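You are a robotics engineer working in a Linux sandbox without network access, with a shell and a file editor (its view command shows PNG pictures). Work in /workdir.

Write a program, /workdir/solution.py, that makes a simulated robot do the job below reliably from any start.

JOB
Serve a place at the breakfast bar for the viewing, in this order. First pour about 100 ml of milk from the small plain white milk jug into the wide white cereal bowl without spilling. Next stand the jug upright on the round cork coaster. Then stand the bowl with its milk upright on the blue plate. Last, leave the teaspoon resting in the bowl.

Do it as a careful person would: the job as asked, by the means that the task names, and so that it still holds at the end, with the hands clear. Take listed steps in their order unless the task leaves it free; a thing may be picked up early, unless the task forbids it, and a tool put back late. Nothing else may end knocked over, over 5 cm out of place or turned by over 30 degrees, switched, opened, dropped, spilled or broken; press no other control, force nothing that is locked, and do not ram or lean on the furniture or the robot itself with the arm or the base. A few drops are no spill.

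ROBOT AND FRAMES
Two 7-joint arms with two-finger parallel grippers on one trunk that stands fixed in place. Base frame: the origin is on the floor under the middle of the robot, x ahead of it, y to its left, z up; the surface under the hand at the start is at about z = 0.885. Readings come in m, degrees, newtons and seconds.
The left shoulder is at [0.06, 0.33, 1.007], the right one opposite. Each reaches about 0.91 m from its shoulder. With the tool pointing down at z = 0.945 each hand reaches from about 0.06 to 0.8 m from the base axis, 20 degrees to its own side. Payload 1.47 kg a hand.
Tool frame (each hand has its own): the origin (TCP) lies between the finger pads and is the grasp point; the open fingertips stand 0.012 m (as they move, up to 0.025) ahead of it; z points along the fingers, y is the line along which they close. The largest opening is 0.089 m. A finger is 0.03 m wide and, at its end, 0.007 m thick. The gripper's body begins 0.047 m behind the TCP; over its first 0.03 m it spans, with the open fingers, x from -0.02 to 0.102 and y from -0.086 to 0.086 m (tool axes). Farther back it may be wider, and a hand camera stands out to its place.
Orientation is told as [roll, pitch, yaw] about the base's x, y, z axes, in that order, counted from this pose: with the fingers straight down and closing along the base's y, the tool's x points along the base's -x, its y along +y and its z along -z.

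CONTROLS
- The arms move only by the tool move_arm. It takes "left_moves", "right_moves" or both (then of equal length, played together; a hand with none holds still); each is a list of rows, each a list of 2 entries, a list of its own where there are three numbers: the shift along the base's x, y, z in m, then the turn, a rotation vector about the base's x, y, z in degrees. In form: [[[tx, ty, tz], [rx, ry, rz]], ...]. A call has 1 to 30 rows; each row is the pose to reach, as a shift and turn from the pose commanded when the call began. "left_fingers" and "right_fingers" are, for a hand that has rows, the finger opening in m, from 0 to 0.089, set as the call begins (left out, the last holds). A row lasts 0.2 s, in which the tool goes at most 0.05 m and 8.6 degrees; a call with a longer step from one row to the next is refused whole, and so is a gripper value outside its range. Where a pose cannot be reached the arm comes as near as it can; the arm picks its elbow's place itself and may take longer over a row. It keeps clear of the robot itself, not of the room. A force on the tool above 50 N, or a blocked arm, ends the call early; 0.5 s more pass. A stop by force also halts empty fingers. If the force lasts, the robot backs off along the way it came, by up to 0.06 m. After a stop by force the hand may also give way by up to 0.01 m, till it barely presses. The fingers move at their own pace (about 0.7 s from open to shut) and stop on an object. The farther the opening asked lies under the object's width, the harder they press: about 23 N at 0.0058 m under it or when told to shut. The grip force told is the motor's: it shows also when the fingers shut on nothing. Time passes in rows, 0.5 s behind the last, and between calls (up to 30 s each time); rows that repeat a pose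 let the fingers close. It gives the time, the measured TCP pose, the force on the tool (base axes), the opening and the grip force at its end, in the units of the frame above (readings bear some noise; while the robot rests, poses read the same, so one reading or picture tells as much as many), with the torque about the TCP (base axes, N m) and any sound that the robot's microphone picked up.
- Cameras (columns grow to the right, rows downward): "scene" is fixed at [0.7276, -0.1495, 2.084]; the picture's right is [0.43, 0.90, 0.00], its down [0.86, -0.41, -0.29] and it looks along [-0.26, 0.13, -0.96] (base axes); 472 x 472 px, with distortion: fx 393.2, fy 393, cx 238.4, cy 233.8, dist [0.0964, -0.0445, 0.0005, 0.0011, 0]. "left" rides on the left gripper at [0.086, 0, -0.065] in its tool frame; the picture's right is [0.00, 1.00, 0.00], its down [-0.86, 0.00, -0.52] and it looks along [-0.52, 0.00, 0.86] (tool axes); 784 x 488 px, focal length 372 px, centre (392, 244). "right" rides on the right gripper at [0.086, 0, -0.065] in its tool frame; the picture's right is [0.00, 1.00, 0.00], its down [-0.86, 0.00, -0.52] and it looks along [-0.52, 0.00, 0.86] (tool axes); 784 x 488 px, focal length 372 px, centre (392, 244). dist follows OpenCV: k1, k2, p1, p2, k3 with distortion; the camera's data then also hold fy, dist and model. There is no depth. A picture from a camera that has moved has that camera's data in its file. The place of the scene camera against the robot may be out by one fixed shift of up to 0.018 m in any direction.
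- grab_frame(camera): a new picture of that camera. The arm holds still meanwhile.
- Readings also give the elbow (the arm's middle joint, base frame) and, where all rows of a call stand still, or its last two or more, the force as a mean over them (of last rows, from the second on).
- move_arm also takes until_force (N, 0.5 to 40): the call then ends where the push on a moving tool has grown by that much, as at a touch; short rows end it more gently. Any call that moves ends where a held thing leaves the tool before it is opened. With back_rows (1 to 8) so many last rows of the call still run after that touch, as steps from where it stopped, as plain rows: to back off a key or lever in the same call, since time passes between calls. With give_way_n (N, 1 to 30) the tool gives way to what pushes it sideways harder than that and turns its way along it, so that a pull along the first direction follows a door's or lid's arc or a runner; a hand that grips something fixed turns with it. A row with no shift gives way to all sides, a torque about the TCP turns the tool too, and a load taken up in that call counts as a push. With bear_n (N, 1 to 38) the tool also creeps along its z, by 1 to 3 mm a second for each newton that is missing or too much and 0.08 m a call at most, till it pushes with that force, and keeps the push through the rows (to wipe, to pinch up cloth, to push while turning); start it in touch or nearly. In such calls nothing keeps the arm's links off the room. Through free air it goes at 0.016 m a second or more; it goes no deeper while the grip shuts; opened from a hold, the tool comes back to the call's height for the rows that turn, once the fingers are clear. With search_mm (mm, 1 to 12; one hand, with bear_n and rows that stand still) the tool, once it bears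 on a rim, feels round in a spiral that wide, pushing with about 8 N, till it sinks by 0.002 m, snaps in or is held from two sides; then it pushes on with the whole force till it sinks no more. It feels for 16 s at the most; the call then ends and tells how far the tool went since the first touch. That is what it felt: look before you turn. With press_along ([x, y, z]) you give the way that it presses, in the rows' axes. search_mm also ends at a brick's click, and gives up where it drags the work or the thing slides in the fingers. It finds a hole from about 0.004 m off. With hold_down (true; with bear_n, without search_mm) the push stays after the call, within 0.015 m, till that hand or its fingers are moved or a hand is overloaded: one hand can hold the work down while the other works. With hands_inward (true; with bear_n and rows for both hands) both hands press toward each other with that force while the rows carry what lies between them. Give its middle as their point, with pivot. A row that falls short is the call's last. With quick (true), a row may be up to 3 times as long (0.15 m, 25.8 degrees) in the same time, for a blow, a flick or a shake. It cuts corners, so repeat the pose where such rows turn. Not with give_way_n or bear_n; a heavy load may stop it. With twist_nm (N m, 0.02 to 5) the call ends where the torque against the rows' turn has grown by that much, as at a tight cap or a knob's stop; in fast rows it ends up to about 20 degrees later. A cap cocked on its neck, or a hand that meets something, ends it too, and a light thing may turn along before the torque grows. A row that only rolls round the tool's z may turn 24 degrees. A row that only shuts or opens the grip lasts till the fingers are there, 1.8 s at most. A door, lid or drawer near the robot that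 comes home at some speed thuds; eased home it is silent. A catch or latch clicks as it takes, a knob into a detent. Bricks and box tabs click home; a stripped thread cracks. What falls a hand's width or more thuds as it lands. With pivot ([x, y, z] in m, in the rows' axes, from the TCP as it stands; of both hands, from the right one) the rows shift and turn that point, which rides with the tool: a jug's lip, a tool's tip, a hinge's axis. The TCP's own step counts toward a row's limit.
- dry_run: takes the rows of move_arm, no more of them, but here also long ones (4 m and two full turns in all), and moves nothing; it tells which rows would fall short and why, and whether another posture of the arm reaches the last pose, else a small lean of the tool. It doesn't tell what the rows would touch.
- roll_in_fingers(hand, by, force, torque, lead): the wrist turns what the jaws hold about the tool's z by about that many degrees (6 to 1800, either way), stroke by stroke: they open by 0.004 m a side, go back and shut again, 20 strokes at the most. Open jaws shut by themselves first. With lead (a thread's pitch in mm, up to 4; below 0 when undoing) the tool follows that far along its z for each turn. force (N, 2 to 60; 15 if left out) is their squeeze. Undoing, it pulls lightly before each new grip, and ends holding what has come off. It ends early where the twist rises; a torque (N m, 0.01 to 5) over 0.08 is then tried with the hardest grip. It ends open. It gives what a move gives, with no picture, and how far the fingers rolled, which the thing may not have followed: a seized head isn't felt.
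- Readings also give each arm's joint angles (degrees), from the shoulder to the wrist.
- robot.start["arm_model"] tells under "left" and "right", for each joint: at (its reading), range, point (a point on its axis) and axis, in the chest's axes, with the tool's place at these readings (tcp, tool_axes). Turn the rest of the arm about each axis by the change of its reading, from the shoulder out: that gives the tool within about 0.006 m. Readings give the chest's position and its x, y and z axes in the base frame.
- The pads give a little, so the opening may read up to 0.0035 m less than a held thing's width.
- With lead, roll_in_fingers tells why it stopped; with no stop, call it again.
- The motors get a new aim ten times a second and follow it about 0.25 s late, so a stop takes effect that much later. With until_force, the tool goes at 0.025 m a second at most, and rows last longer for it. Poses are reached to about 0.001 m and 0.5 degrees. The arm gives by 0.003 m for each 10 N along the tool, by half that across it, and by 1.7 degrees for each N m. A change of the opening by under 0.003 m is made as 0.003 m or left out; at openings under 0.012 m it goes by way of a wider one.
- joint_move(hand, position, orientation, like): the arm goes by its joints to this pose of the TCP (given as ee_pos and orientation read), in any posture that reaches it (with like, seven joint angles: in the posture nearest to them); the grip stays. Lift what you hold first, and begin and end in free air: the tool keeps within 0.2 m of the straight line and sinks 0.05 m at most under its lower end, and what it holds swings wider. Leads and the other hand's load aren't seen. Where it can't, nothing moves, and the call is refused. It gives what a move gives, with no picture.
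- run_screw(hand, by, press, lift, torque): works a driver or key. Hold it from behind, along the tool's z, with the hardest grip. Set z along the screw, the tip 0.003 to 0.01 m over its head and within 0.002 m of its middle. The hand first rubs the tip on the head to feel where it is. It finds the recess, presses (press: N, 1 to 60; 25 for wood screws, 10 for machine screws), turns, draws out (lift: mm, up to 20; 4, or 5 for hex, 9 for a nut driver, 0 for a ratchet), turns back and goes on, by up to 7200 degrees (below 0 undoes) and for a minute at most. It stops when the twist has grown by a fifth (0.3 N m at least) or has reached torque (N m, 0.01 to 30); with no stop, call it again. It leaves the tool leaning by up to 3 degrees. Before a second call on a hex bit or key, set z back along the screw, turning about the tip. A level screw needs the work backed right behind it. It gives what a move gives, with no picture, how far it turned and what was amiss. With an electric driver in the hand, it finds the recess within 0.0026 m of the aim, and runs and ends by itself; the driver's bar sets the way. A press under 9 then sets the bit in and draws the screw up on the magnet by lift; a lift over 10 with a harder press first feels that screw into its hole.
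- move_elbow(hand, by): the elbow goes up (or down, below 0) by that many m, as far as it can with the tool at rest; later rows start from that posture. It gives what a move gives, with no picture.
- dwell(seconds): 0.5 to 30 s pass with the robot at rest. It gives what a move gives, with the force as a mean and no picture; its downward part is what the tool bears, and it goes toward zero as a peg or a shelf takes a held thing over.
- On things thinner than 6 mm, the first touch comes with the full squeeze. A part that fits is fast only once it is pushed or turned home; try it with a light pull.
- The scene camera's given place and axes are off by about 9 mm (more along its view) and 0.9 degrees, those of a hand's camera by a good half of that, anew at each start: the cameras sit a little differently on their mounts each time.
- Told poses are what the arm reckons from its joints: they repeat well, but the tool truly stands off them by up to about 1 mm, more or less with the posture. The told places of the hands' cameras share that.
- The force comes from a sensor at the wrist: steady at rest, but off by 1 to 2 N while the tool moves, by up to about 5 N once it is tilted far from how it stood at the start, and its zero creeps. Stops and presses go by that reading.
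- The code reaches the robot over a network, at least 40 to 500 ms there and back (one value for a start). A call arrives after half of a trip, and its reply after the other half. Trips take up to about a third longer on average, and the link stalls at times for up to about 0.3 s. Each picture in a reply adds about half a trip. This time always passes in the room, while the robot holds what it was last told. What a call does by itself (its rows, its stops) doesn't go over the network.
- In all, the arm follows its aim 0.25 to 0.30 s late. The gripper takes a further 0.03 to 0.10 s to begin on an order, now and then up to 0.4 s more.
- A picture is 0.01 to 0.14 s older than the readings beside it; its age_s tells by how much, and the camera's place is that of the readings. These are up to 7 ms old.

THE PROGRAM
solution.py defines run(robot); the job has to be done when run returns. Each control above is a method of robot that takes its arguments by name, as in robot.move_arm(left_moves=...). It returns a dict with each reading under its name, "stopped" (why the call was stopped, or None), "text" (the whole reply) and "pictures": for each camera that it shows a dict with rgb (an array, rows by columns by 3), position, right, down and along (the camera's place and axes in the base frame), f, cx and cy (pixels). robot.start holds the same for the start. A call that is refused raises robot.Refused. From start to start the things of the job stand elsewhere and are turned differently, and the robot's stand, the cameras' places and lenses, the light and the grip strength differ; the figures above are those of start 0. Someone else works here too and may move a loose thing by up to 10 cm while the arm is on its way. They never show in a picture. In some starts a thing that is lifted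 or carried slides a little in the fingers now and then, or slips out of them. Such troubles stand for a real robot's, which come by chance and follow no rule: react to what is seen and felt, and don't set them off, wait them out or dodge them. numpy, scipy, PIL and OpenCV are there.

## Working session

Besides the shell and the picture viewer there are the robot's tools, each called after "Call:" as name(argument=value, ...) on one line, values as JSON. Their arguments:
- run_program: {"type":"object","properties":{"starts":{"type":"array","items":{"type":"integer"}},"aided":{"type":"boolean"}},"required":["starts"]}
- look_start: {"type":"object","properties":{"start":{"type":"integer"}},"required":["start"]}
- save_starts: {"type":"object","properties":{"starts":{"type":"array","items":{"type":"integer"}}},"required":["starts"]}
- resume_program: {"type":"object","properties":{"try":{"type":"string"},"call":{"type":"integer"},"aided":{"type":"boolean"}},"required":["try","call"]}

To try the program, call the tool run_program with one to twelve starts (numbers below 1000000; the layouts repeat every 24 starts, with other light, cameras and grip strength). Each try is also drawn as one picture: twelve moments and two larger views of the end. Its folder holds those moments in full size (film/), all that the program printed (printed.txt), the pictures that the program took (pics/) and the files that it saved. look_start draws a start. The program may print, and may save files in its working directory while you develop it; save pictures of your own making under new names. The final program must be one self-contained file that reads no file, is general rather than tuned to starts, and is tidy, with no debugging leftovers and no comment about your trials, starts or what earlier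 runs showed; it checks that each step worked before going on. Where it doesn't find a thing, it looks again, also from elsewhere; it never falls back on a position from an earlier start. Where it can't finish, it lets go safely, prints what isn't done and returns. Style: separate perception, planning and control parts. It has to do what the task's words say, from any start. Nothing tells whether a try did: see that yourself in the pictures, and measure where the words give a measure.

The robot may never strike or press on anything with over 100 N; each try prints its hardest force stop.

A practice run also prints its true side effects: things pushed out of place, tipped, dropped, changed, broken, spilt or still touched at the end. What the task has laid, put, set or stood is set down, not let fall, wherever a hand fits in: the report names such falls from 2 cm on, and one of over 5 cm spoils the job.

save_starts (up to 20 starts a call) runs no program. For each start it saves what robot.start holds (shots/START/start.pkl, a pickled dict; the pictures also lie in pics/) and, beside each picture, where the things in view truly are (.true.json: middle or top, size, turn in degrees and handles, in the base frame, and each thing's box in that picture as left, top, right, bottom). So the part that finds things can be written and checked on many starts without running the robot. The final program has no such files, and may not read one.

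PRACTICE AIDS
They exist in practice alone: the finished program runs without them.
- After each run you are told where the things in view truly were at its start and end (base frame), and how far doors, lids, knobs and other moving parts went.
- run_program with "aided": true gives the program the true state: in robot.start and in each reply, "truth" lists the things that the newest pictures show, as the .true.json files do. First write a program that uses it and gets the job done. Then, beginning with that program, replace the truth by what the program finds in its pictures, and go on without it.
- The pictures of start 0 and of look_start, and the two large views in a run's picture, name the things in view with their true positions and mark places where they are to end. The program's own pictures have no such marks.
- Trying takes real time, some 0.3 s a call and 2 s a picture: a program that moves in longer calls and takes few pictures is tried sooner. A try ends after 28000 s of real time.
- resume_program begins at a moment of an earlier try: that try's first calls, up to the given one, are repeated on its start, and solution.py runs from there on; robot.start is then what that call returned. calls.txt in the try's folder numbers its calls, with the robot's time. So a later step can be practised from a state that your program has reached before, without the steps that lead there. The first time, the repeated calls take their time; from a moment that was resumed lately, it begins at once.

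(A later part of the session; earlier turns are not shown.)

```bash
cd /workdir; ls runs/049_start205 runs/049_start205/pics runs/049_start205/film; cat runs/049_start205/printed.txt; cat runs/049_start205/calls.txt | cut -c1-220 | sed -n 1,60p
```

```text
runs/049_start205:
calls.txt
film
film.png
pics
printed.txt
solution.py

runs/049_start205/film:
00_0s.png
01_22s.png
02_44s.png
03_62s.png
04_78s.png
05_95s.png
06_115s.png
07_131s.png
08_159s.png
09_188s.png
10_211s.png
11_238s.png

runs/049_start205/pics:
000_left.json
000_left.png
000_right.json
000_right.png
000_scene.json
000_scene.png
004_left.json
004_left.png
006_left.json
006_left.png
010_right.json
010_right.png
013_right.json
013_right.png
019_right.json
019_right.png
021_right.json
021_right.png
027_right.json
027_right.png
029_right.json
029_right.png
037_right.json
037_right.png
043_right.json
043_right.png
058_right.json
058_right.png
063_right.json
063_right.png
077_right.json
077_right.png
082_right.json
082_right.png
093_right.json
093_right.png
098_right.json
098_right.png
101_right.json
101_right.png
105_right.json
105_right.png
108_right.json
108_right.png
112_right.json
112_right.png
115_right.json
115_right.png
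118_right.json
118_right.png
122_right.json
122_right.png
125_right.json
125_right.png
128_right.json
128_right.png
132_right.json
132_right.png
135_right.json
135_right.png
140_right.json
140_right.png
146_right.json
146_right.png
149_right.json
149_right.png
Setback: the jug gives no more than 48 ml
Setback: the jug gives no more than 48 ml
Setback: the jug gives no more than 48 ml
Setback: the jug gives no more than 48 ml
Setback: the jug gives no more than 48 ml
Setback: the jug gives no more than 48 ml
Setback: the jug gives no more than 48 ml
Setback: the jug gives no more than 48 ml
Setback: the jug gives no more than 48 ml
Setback: the jug gives no more than 48 ml
Setback: the jug gives no more than 48 ml
Setback: the jug gives no more than 48 ml
Not done: pour the milk into the bowl
Not done: stand the jug on the coaster
Not done: stand the bowl on the plate
Not done: look over the plates
Not done: leave the spoon in the bowl
1 3.8 s joint_move
2 8.0 s joint_move
3 8.2 s grab_frame
4 10.6 s joint_move
5 10.9 s grab_frame
6 15.1 s joint_move
7 18.8 s joint_move
8 19.0 s grab_frame
9 22.1 s joint_move
10 22.3 s grab_frame
11 37.4 s joint_move
12 37.6 s dry_run
13 43.9 s move_arm
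14 44.1 s grab_frame
15 48.7 s move_arm
16 48.9 s grab_frame
17 52.1 s move_arm
18 53.5 s move_arm
19 55.3 s move_arm
20 55.5 s grab_frame
21 57.7 s move_arm
22 57.9 s grab_frame
23 60.3 s move_arm
24 62.0 s move_arm
25 62.7 s dry_run
26 67.3 s move_arm
27 71.8 s move_arm
28 72.1 s grab_frame
29 73.0 s dry_run
30 76.8 s move_arm
31 78.1 s dwell
32 78.4 s grab_frame
33 78.8 s dry_run
34 80.8 s move_arm
35 81.0 s dry_run
36 86.6 s move_arm
37 86.8 s dry_run
38 88.8 s move_arm
39 91.6 s dwell
40 95.3 s move_arm
41 96.7 s dwell
42 97.2 s dry_run
43 100.9 s move_arm
44 101.2 s grab_frame
45 102.2 s dry_run
46 106.0 s move_arm
47 107.3 s dwell
48 107.6 s grab_frame
49 108.0 s dry_run
50 111.8 s move_arm
51 112.0 s dry_run
52 114.8 s move_arm
53 115.0 s dry_run
54 117.0 s move_arm
55 119.7 s dwell
56 124.3 s move_arm
57 125.6 s dwell
58 126.2 s dry_run
59 129.9 s move_arm
60 130.2 s grab_frame
```

```bash
cd /workdir/dev; wc -l p*.py w_dev.py; cat p6_job.py
```

```text
   246 p0_head.py
   237 p1_view.py
   267 p2_find.py
   136 p3_plan.py
   427 p4_plan.py
   167 p5_control.py
   546 p6_job.py
   280 w_dev.py
  2306 total


# =============================================================================
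# The job
# =============================================================================

MILK = 100.0  # ml to pour
MILK_WEIGHT = 0.0101  # N a ml
LARGEST_TIP = 90.0  # ml to pour between two looks
LOOSE_HANDLE = 0.0125  # gap of the fingers at which the jug has sagged too far to pour
STREAK = 0.06  # least contrast of the spoon's handle in the bowl
CENTRED = 0.024  # how far from the middle of its base a thing may stand
MOST_ROUNDS, MOST_SETBACKS = 24, 12  # for each step
MOST_DIPS = 3  # attempts to take the spoon up from the bowl

# A thing to take: its outline, or None to take it by feel alone; its grips; and how far beyond
# a grip the fingers go to feel for the ground.
Kind = namedtuple("Kind", "name outline grips beyond")
JUG = Kind("jug", JUG_OUTLINE, jug_grips(), 0.0)
BOWL = Kind("bowl", BOWL_OUTLINE, bowl_grips(), 0.0)
SPOON = Kind("spoon", SPOON_OUTLINE, spoon_grips(-0.013), 0.006)
FALLEN_SPOON = SPOON._replace(outline=None, beyond=0.012)  # any way up, on any ground
SUNKEN_SPOON = Kind("spoon", None, spoon_grips(-0.006), 0.007)  # fallen into the bowl
Backdrop = namedtuple("Backdrop", "arm pose posture view")


class Load:
    """A thing in a hand."""

    def __init__(self, kind, arm, hold, seat):
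        self.kind, self.arm, self.hold = kind, arm, hold
        self.seat = seat  # the tool's pose in the thing's frame, as last seen
        self.planned, self.pitch = seat, dip_of(seat)  # the seat and the hand's pitch in the last plan

    @property
    def pose(self):
        return self.arm.pose @ inv(self.seat)

    def grip(self, pivot=0.0):
        """The seat to move by.  Where the thing has swung so that the hand would lie flatter
        than planned, it is let lean instead, about a point at some height over its foot."""
        return shift(z=pivot) @ pitched(shift(z=-pivot) @ self.seat, self.pitch)

    def holds(self):
        """The holds to plan with: the thing as nearly upright as can be or, at a cost, leaning."""
        grips = [pitched(self.seat, pitch) for pitch in LOW_PITCHES]
        now = self.hold._replace(joints=self.arm.joints)
        return [now._replace(grip=grip, cost=(turned_by(grip, grips[0]) / 6) ** 2) for grip in grips]

    def adopt(self, hold):
        self.planned, self.pitch = self.seat, dip_of(hold.grip)

    def has_slid(self):
        return turned_by(self.seat, self.planned) > 5

    def is_firm(self):
        return self.hold.style.gaps[0] < self.arm.gap < self.hold.style.gaps[1]

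    def is_there(self):
        return self.arm.gap > self.hold.style.gaps[0] / 3

    def feel(self):
        if not self.is_there():
            raise Setback(f"the {self.kind.name} isn't in the fingers")


class Server:
    """Does the job in rounds.  A round of a step looks, plans and acts, and tells whether the
    step is done; it ends early where things turn out otherwise than it was planned for."""

    def __init__(self, robot):
        self.robot = robot
        left, right = Chain(robot.start, "left"), Chain(robot.start, "right")
        self.reaches = {"left": Reach(left, right.shoulder), "right": Reach(right, left.shoulder)}
        self.arms = {hand: Arm(robot, hand, reach) for hand, reach in self.reaches.items()}
        self.layout = self.load = None
        self.side_steps = itertools.cycle((0.0, 0.15, -0.15))  # each survey looks from other places
        self.parked = set()
        self.rest = JUG_HOLDS[0]  # the most milk that can still be in the jug
        self.poured = 0.0
        self.released = set()  # the things that have been in a hand
        self.backdrops = []  # how the plates look without the spoon
        self.dips = 0  # how often the spoon was found lying in the bowl

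    # --- Moving an empty hand ---

    def park(self, arm):
        if arm not in self.parked:
            arm.go_to(parking_pose(arm.chain))
            self.parked.add(arm)

    def travel(self, arm, goal, posture=None):
        """Bring an empty, open hand to a pose, the other arm out of its way."""
        for other in self.arms.values():
            if other is not arm:
                self.park(other)
        self.parked.discard(arm)
        arm.rise()
        arm.fingers(OPEN)
        arm.go_to(goal, posture)

    def arm_for(self, pose):
        """The arm whose shoulder is nearest to a place."""
        return min(self.arms.values(), key=lambda arm: apart(pose, shift(*arm.chain.shoulder)))

    # --- Looking ---

    def overlook(self, arm, pose):
        """A view from an empty hand high over a place."""
        self.travel(arm, *arm.reach.overlook(pose, LOFT))
        return self.look(arm)

    def search(self, name, views):
        """A thing's pose from some views; in doubt from a closer one or from the scene camera.  Or None."""
        finder, best = FINDERS[name], find_anywhere(views, name)
        if best.score > finder.anywhere:
            return best.pose
        if best.score > finder.nearby - 0.05:
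            closer = finder.find(self.overlook(self.arm_for(best.pose), best.pose), best.pose, SEARCH)
            confirmed = closer.score > finder.nearby and is_near(closer.pose, best.pose)
            if confirmed or closer.score > finder.anywhere:
                return closer.pose
        self.park(self.arms["right"])
        best = find_anywhere([View(self.robot.grab_frame(camera="scene")["pictures"]["scene"])], name)
        return best.pose if best.score > finder.anywhere else None

    def survey(self, names=tuple(FINDERS)):
        """Find things, and whatever else is on the bar; from more places while one is missing."""
        views, poses = [], dict(self.layout.poses if self.layout else {})
        for side_step in itertools.islice(self.side_steps, 3):
            known = len(views)
            for arm in self.arms.values():
                for pose in survey_poses(arm.chain, side_step):
                    self.travel(arm, pose)
                    views.append(arm.view())
            poses.update({name: self.search(name, views[known:]) for name in names})
            names = [name for name in names if poses[name] is None]
            if not names:
                self.layout = Layout(poses, *map_bar(views, poses))
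                return True
        raise Setback("can't find the " + " and the ".join(names))

    def look(self, arm):
        """A view from a hand, with what it holds left out; notes how the jug sits in the fingers."""
        view, load = arm.view(), self.load
        if load and load.hold.style is BY_HANDLE:
            pose = find_held_jug(view, load.pose, arm.pose)
            if pose is not None and (turned_by(pose, load.pose) > 2.5 or distance(pose, load.pose) > 0.003):
                load.seat = inv(pose) @ arm.pose
        if load:
            view.hide(moved(load.pose, HULLS[load.kind.name]))
        return view

    def look_from_above(self, arm, name):
        """A view of a thing's last place from higher up."""
        if not self.load:
            return self.overlook(arm, self.layout.poses[name])
        arm.glide(arm.reach.raised(arm.pose, arm.joints, arm.pose[2, 3] + 0.08)[0], speed=LIFTING_SPEED)
        return self.look(arm)

    def spot(self, view, name, leniency=0.0):
        """Note where a view shows a thing near its last place; tells whether it does."""
        pose = find_near(view, name, self.layout.poses[name], leniency)
        if pose is not None:
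            self.layout.poses[name] = pose
        return pose is not None

    def locate(self, arm, name):
        """Find a thing from where the hand is, or else from higher up.

        Gives the view if the thing, and what the hand holds, are as they were planned for; else None.
        """
        last, view = self.layout.poses[name], self.look(arm)
        if self.spot(view, name):
            stayed = is_near(self.layout.poses[name], last) and not (self.load and self.load.has_slid())
            return view if stayed else None
        if not self.spot(self.look_from_above(arm, name), name):
            raise OutOfSight(name)
        return None

    def rests_on(self, arm, name, base):
        """Whether a thing that the hand has let go of stands on the middle of its base."""
        poses, view = self.layout.poses, self.look(arm)
        if not self.spot(view, name):
            view = self.look_from_above(arm, name)
            if not self.spot(view, name):
                raise OutOfSight(name)
        view.hide(moved(poses[name], HULLS[name]), margin=2)
        self.spot(view, base)
        return apart(poses[name], poses[base]) < CENTRED

    # --- Taking, carrying and setting down ---

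    def close_in(self, arm, kind, hold):
        """Go the last of the way to a grasp by eye and by touch; False if the thing has shifted."""
        poses = self.layout.poses
        if not self.locate(arm, kind.name):
            return False
        arm.grope_to(poses[kind.name] @ hold.grip @ shift(z=-NEAR_LOOK))
        if not self.locate(arm, kind.name):
            return False
        grasp = poses[kind.name] @ hold.grip
        arm.fingers(hold.style.opening)
        arm.glide(grasp @ shift(z=0.005 - NEAR_LOOK))
        for back in (NEAR_LOOK / 2, -kind.beyond):
            touched = arm.glide(grasp @ shift(z=-back), until_force=3.0)
            blocked = touched and distance(arm.pose, grasp) > 0.008
            if blocked or find_close_up(arm.view(), kind.outline, poses[kind.name]) is None:
                arm.reach.shun(grasp, 2)
                arm.glide(shift(z=-0.004) @ grasp @ shift(z=-NEAR_LOOK), speed=LIFTING_SPEED)
                return False
        if touched:
            arm.glide(shift(z=0.002) @ arm.pose)
        return True

    def pick(self, kind, hold):
        """Take a thing up; False if it stands otherwise than the hold was chosen for."""
        arm, poses = self.arms[hold.hand], self.layout.poses
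        grasp = poses[kind.name] @ hold.grip
        arm.purpose = [grasp]
        self.travel(arm, grasp @ shift(z=-FAR_LOOK), hold.entry)
        if kind.outline is None:
            for opening in (hold.style.opening, hold.style.gaps[1]):
                arm.fingers(opening)
                if arm.glide(grasp @ shift(z=kind.beyond), until_force=3.0):
                    arm.glide(shift(z=0.0015) @ arm.pose)
        elif not self.close_in(arm, kind, hold):
            return False
        arm.fingers(0.0)
        self.load = Load(kind, arm, hold, inv(poses[kind.name]) @ arm.pose)
        if not self.load.is_firm():
            arm.reach.shun(arm.pose, 2)
            self.let_go(poses[kind.name])
            return False
        arm.glide(shift(z=hold.style.lift) @ arm.pose, speed=LIFTING_SPEED)
        self.load.feel()
        return True

    def take(self, kind, aim):
        """Work toward having a thing in a hold that serves an aim; gives the goal once that is so."""
        if self.load and self.load.kind.name != kind.name:
            self.put_aside()
        planner = Planner(self.reaches, self.layout, kind)
        if self.load:
            handling = planner.handling(aim, self.load.pose, self.load.holds())
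        else:
            handling = planner.handling(aim, self.layout.poses[kind.name])
        if handling.hold is None:
            self.put_aside()
            raise Setback(f"no way to handle the {kind.name}")
        if self.load:
            self.load.adopt(handling.hold)
        elif not self.pick(kind, handling.hold):
            return None
        if handling.stopover is not None:
            self.stand_at(handling.stopover)
        return handling.goal

    def carry(self, goal, target=None, insist=False):
        """Bring the load to the first pose of a goal, or to where a target shows on the way there:
        level, gently, and nowhere higher than it has to be."""
        load, arm = self.load, self.load.arm
        hold = load.hold._replace(grip=load.grip(), joints=arm.joints)
        series = tool_series(np.array(goal), hold.grip, target)
        arm.purpose = series[-1:]
        if apart(arm.pose, series[0]) > 0.02 or turned_by(arm.pose, series[0]) > 15:
            way, strain = arm.reach.low_way(load.kind.name, self.layout, hold, arm.pose, series)
            if strain >= BARRED and not insist:
                arm.fail_at(series[0], "no way there")
            arm.glide(*way, speed=CARRYING_SPEED)
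        elif not np.allclose(series[0], arm.pose, atol=0.001):
            arm.glide(series[0], speed=LIFTING_SPEED)
        load.feel()

    def set_down(self, pose, force=3.0):
        """Lower the load from just over a pose until it stands, then let go and draw back."""
        load, arm = self.load, self.load.arm
        end = pose @ load.grip()
        for _ in range(4):  # a touch that comes early has to be felt twice
            before = arm.pose
            if not arm.glide(shift(z=-0.015) @ end, until_force=force):
                arm.glide(shift(z=LIFT) @ end)
                raise Setback(f"nothing bears the {load.kind.name}")
            if min(arm.pose[2, 3] - end[2, 3], before[2, 3] - arm.pose[2, 3]) < 0.004:
                break
        self.let_go(pose)

    def stand_at(self, pose, insist=False):
        """Stand the load at a pose; False, and still held, if it has slid on the way."""
        goal = [shift(z=self.load.hold.style.lift) @ pose, pose]
        self.carry(goal, insist=insist)
        if self.load.hold.style is BY_HANDLE:
            self.look(self.load.arm)
            if self.load.has_slid():
                return False
            self.carry(goal)
        self.set_down(pose)
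        return True

    def unhook(self, arm):
        """Draw the finger out of the standing jug's handle, and again if the jug comes along."""
        poses = self.layout.poses
        tool = inv(poses["jug"]) @ arm.pose
        grip = handle_grip(bearing(tool[:3, 2]), dip_of(tool))
        for lower in (0.003, 0.005, 0.001):
            arm.ease_to(poses["jug"] @ grip)
            seen = find_close_up(arm.view(), JUG_OUTLINE, poses["jug"])
            if seen is not None:
                poses["jug"] = seen
                arm.ease_to(seen @ grip)
            arm.ease_to(shift(z=-lower) @ poses["jug"] @ grip @ shift(z=-0.03))
            if find_close_up(arm.view(), JUG_OUTLINE, poses["jug"]) is not None:
                return

    def let_go(self, pose):
        """Open the fingers and draw back from the load, which is taken to lie at a pose."""
        load, arm = self.load, self.load.arm
        hooked = load.hold.style is BY_HANDLE and load.is_there()
        arm.fingers(load.hold.style.opening)
        self.layout.poses[load.kind.name], self.load, arm.purpose = pose, None, []
        self.released.add(load.kind.name)
        if hooked:
            self.unhook(arm)
        arm.ease_to(arm.pose @ shift(z=-NEAR_LOOK), speed=0.1)
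        arm.fingers(OPEN)
        arm.glide(arm.reach.raised(arm.pose @ shift(z=-0.03), arm.joints, arm.pose[2, 3] + 0.06)[0])

    def put_aside(self):
        """Stand what is held, if anything, on the bare place that is easiest for its arm."""
        for _ in range(MOST_SETBACKS):
            if self.load is None:
                return
            planner = Planner(self.reaches, self.layout, self.load.kind)
            handling = planner.resting_place(self.load.pose, self.load.holds())
            self.load.adopt(handling.hold)
            self.stand_at(handling.stopover, insist=True)
        raise Setback(f"the {self.load.kind.name} keeps sliding")

    # --- The steps ---

    def tip(self, heading, end, rate):
        """Tilt the jug about its lip, over the bowl, at a mean rate a second."""
        load = self.load
        start = pitch_of(load.pose)
        count = int(np.clip(abs(end - start) / rate / ROW_TIME, 6, MOST_ROWS))
        poses = np.array([pouring(self.layout.poses["bowl"], heading, start + (end - start) * share)
                          for share in eased(count)]) @ load.grip(JUG_HEIGHT)
        gap = load.arm.gap
        if end > start:
            load.arm.check_reach(poses)
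        load.arm.follow(poses)
        load.feel()
        if abs(load.arm.gap - gap) > 0.0002:  # the jug has sagged in the fingers
            self.look(load.arm)
        self.rest = min(self.rest, np.interp(pitch_of(load.pose), JUG_TILTS, JUG_HOLDS))

    def pour_out(self, goal, amount):
        """Tip the jug so far that no more than some ml can run out, and back; False if it has slid before."""
        arm, heading = self.load.arm, heading_of(goal[0])
        brim, tilt = tilt_for(self.rest), tilt_for(self.rest - amount)
        self.carry(goal)
        before = arm.weight()
        self.look(arm)
        if self.load.has_slid():
            return False
        self.tip(heading, min(brim, tilt - 6), 18)
        for stage in (tilt - 5, tilt):
            self.tip(heading, stage, 6)
        self.robot.dwell(seconds=2.0)
        self.tip(heading, 0, 18)
        self.poured += max(before - arm.weight(), 0) / MILK_WEIGHT
        return True

    def fill_bowl(self, goal, target):
        """Tip the jug further each time and measure in between; False where a new plan is needed."""
        while True:
            self.carry(goal, target)
            view = self.locate(self.load.arm, "bowl")
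            if view is None:
                return False
            self.poured = milk_in(view, self.layout.poses["bowl"]) or self.poured
            empty = self.rest < JUG_HOLDS[-1] + 5
            if self.poured > MILK - (15 if empty else 8):
                return True
            if empty:
                raise Setback(f"the jug gives no more than {self.poured:.0f} ml")
            if self.load.arm.gap < LOOSE_HANDLE:
                self.put_aside()
                return False
            if not self.pour_out(goal, min(MILK - self.poured, LARGEST_TIP)):
                return False

    def pour(self):
        """Pour the milk, after bringing the bowl within the jug's reach if it isn't."""
        place = None if self.load else place_for_bowl(self.reaches, self.layout, JUG)
        if place is not None:
            goal = self.take(BOWL, aim_at(place, 0.0, BY_RIM))
            if goal is not None:
                self.stand_at(goal[-1])
            return False
        aim = aim_to_pour(self.layout)
        goal = self.take(JUG, aim)
        return goal is not None and self.fill_bowl(goal, aim.target)

    def stand_on(self, kind, base, aim):
        """Stand a thing on the middle of a base."""
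        goal, planned = self.take(kind, aim), self.layout.poses[base]
        if goal is None:
            return False
        arm = self.load.arm
        self.carry(goal, aim.target)
        return bool(self.locate(arm, base)
                    and self.stand_at(shift(*(self.layout.poses[base] - planned)[:2, 3]) @ goal[-1])
                    and self.rests_on(arm, kind.name, base))

    def stand_jug(self):
        return self.stand_on(JUG, "coaster", aim_at_coaster(self.layout))

    def stand_bowl(self):
        return self.stand_on(BOWL, "plate", aim_at_plate(self.layout))

    def note_backdrops(self):
        """Look over the plates, so that the spoon can be told from them should it fall there."""
        arm, self.backdrops = self.arm_for(self.layout.poses["spoon"]), []
        for place in lookouts(self.layout):
            pose, posture = arm.reach.overlook(place, LOFT)
            self.travel(arm, pose, posture)
            view = arm.view()
            view.hide(moved(self.layout.poses["spoon"], HULLS["spoon"]), margin=15)
            self.backdrops.append(Backdrop(arm, pose, posture, view))
        return True

    def spot_among_plates(self):
        """Note where the spoon has fallen beside the bowl, if it has; tells whether."""
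        poses, views = self.layout.poses, []
        for arm, pose, posture, earlier in self.backdrops:
            self.travel(arm, pose, posture)
            views.append(arm.view().without(earlier))
        pose = find_fallen_spoon(views, poses["spoon"])
        if pose is None or apart(pose, poses["bowl"]) < BOWL_RIM:
            return False
        poses["spoon"] = pose
        return True

    def spot_in_bowl(self, arm):
        """Note how the spoon rests in the bowl, if it does; tells whether."""
        poses, view = self.layout.poses, self.look_from_above(arm, "bowl")
        if not self.spot(view, "bowl"):
            raise OutOfSight("bowl")
        sighting = find_spoon_in(view, poses["bowl"])
        if sighting.score > STREAK:
            poses["spoon"] = sighting.pose
        return sighting.score > STREAK

    def find_lost_spoon(self):
        """Find the spoon that has left the hand; gives the kind of thing that it now is to take."""
        poses = self.layout.poses
        if apart(poses["spoon"], poses["bowl"]) < MAT_RIM + 0.1:
            if self.spot_among_plates():
                return FALLEN_SPOON
            if self.spot_in_bowl(self.arm_for(poses["bowl"])):
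                return SUNKEN_SPOON
        view = self.look_from_above(self.arm_for(poses["spoon"]), "spoon")
        if not self.spot(view, "spoon", leniency=0.05):  # it may have rolled over
            raise OutOfSight("spoon")
        return FALLEN_SPOON

    def leave_spoon(self):
        """Lay the spoon in the bowl; if it has fallen in, take it up and lay it down properly."""
        kind = self.find_lost_spoon() if "spoon" in self.released and not self.load else SPOON
        if kind is SUNKEN_SPOON:
            self.dips += 1
            if self.dips > MOST_DIPS:
                return True
        goal = self.take(kind, aim_into_bowl(self.layout))
        if goal is None:
            return False
        arm = self.load.arm
        if kind is not SUNKEN_SPOON:
            for leg in range(len(goal) - 1):
                self.carry(goal[leg:])
            if find_close_up(self.look(arm), BOWL_OUTLINE, self.layout.poses["bowl"]) is None:
                if not self.locate(arm, "bowl"):
                    return False
        arm.glide(shift(z=0.015) @ goal[-1] @ self.load.grip())
        self.load.feel()
        self.set_down(goal[-1], force=1.5)
        return self.spot_in_bowl(arm)

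    def withdraw(self):
        """Put down what is still held, and take both hands clear."""
        self.put_aside()
        for arm in self.arms.values():
            self.park(arm)
        return True

    # --- Setbacks ---

    def recover(self, setback):
        """Come to a state from which a round can begin."""
        load = self.load
        if load:
            load.arm.weight()
            if not load.is_there():
                self.let_go(upright(load.pose, BAR))
            elif tilt_of(load.pose) > VIEW_PITCH + 3:
                load.arm.glide(upright(load.pose, load.pose[2, 3] + 0.03) @ load.grip())
        if isinstance(setback, OutOfSight):
            self.put_aside()
            self.survey([setback.name])

    def attempt(self, step):
        """Go through rounds of a step until it is done; tells whether it is."""
        setback, count = None, 0
        for _ in range(MOST_ROUNDS):
            try:
                if setback:
                    self.recover(setback)
                    setback = None
                if step():
                    return True
            except (Setback, self.robot.Refused) as error:
                setback, count = error, count + 1
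                print(f"Setback: {error}")
                if count == MOST_SETBACKS:
                    break
        return False


def run(robot):
    """Do the steps in their order, take the hands clear and tell what is done."""
    server = Server(robot)
    steps = [("find the things on the bar", server.survey),
             ("pour the milk into the bowl", server.pour),
             ("stand the jug on the coaster", server.stand_jug),
             ("stand the bowl on the plate", server.stand_bowl),
             ("look over the plates", server.note_backdrops),
             ("leave the spoon in the bowl", server.leave_spoon)]
    while steps and server.attempt(steps[0][1]):
        steps.pop(0)
    if not server.attempt(server.withdraw):
        print("Not done: take the hands clear")
    for text, _ in steps:
        print(f"Not done: {text}")
    if not steps:
        print(f"Done, with about {server.poured:.0f} ml of milk in the bowl")
```

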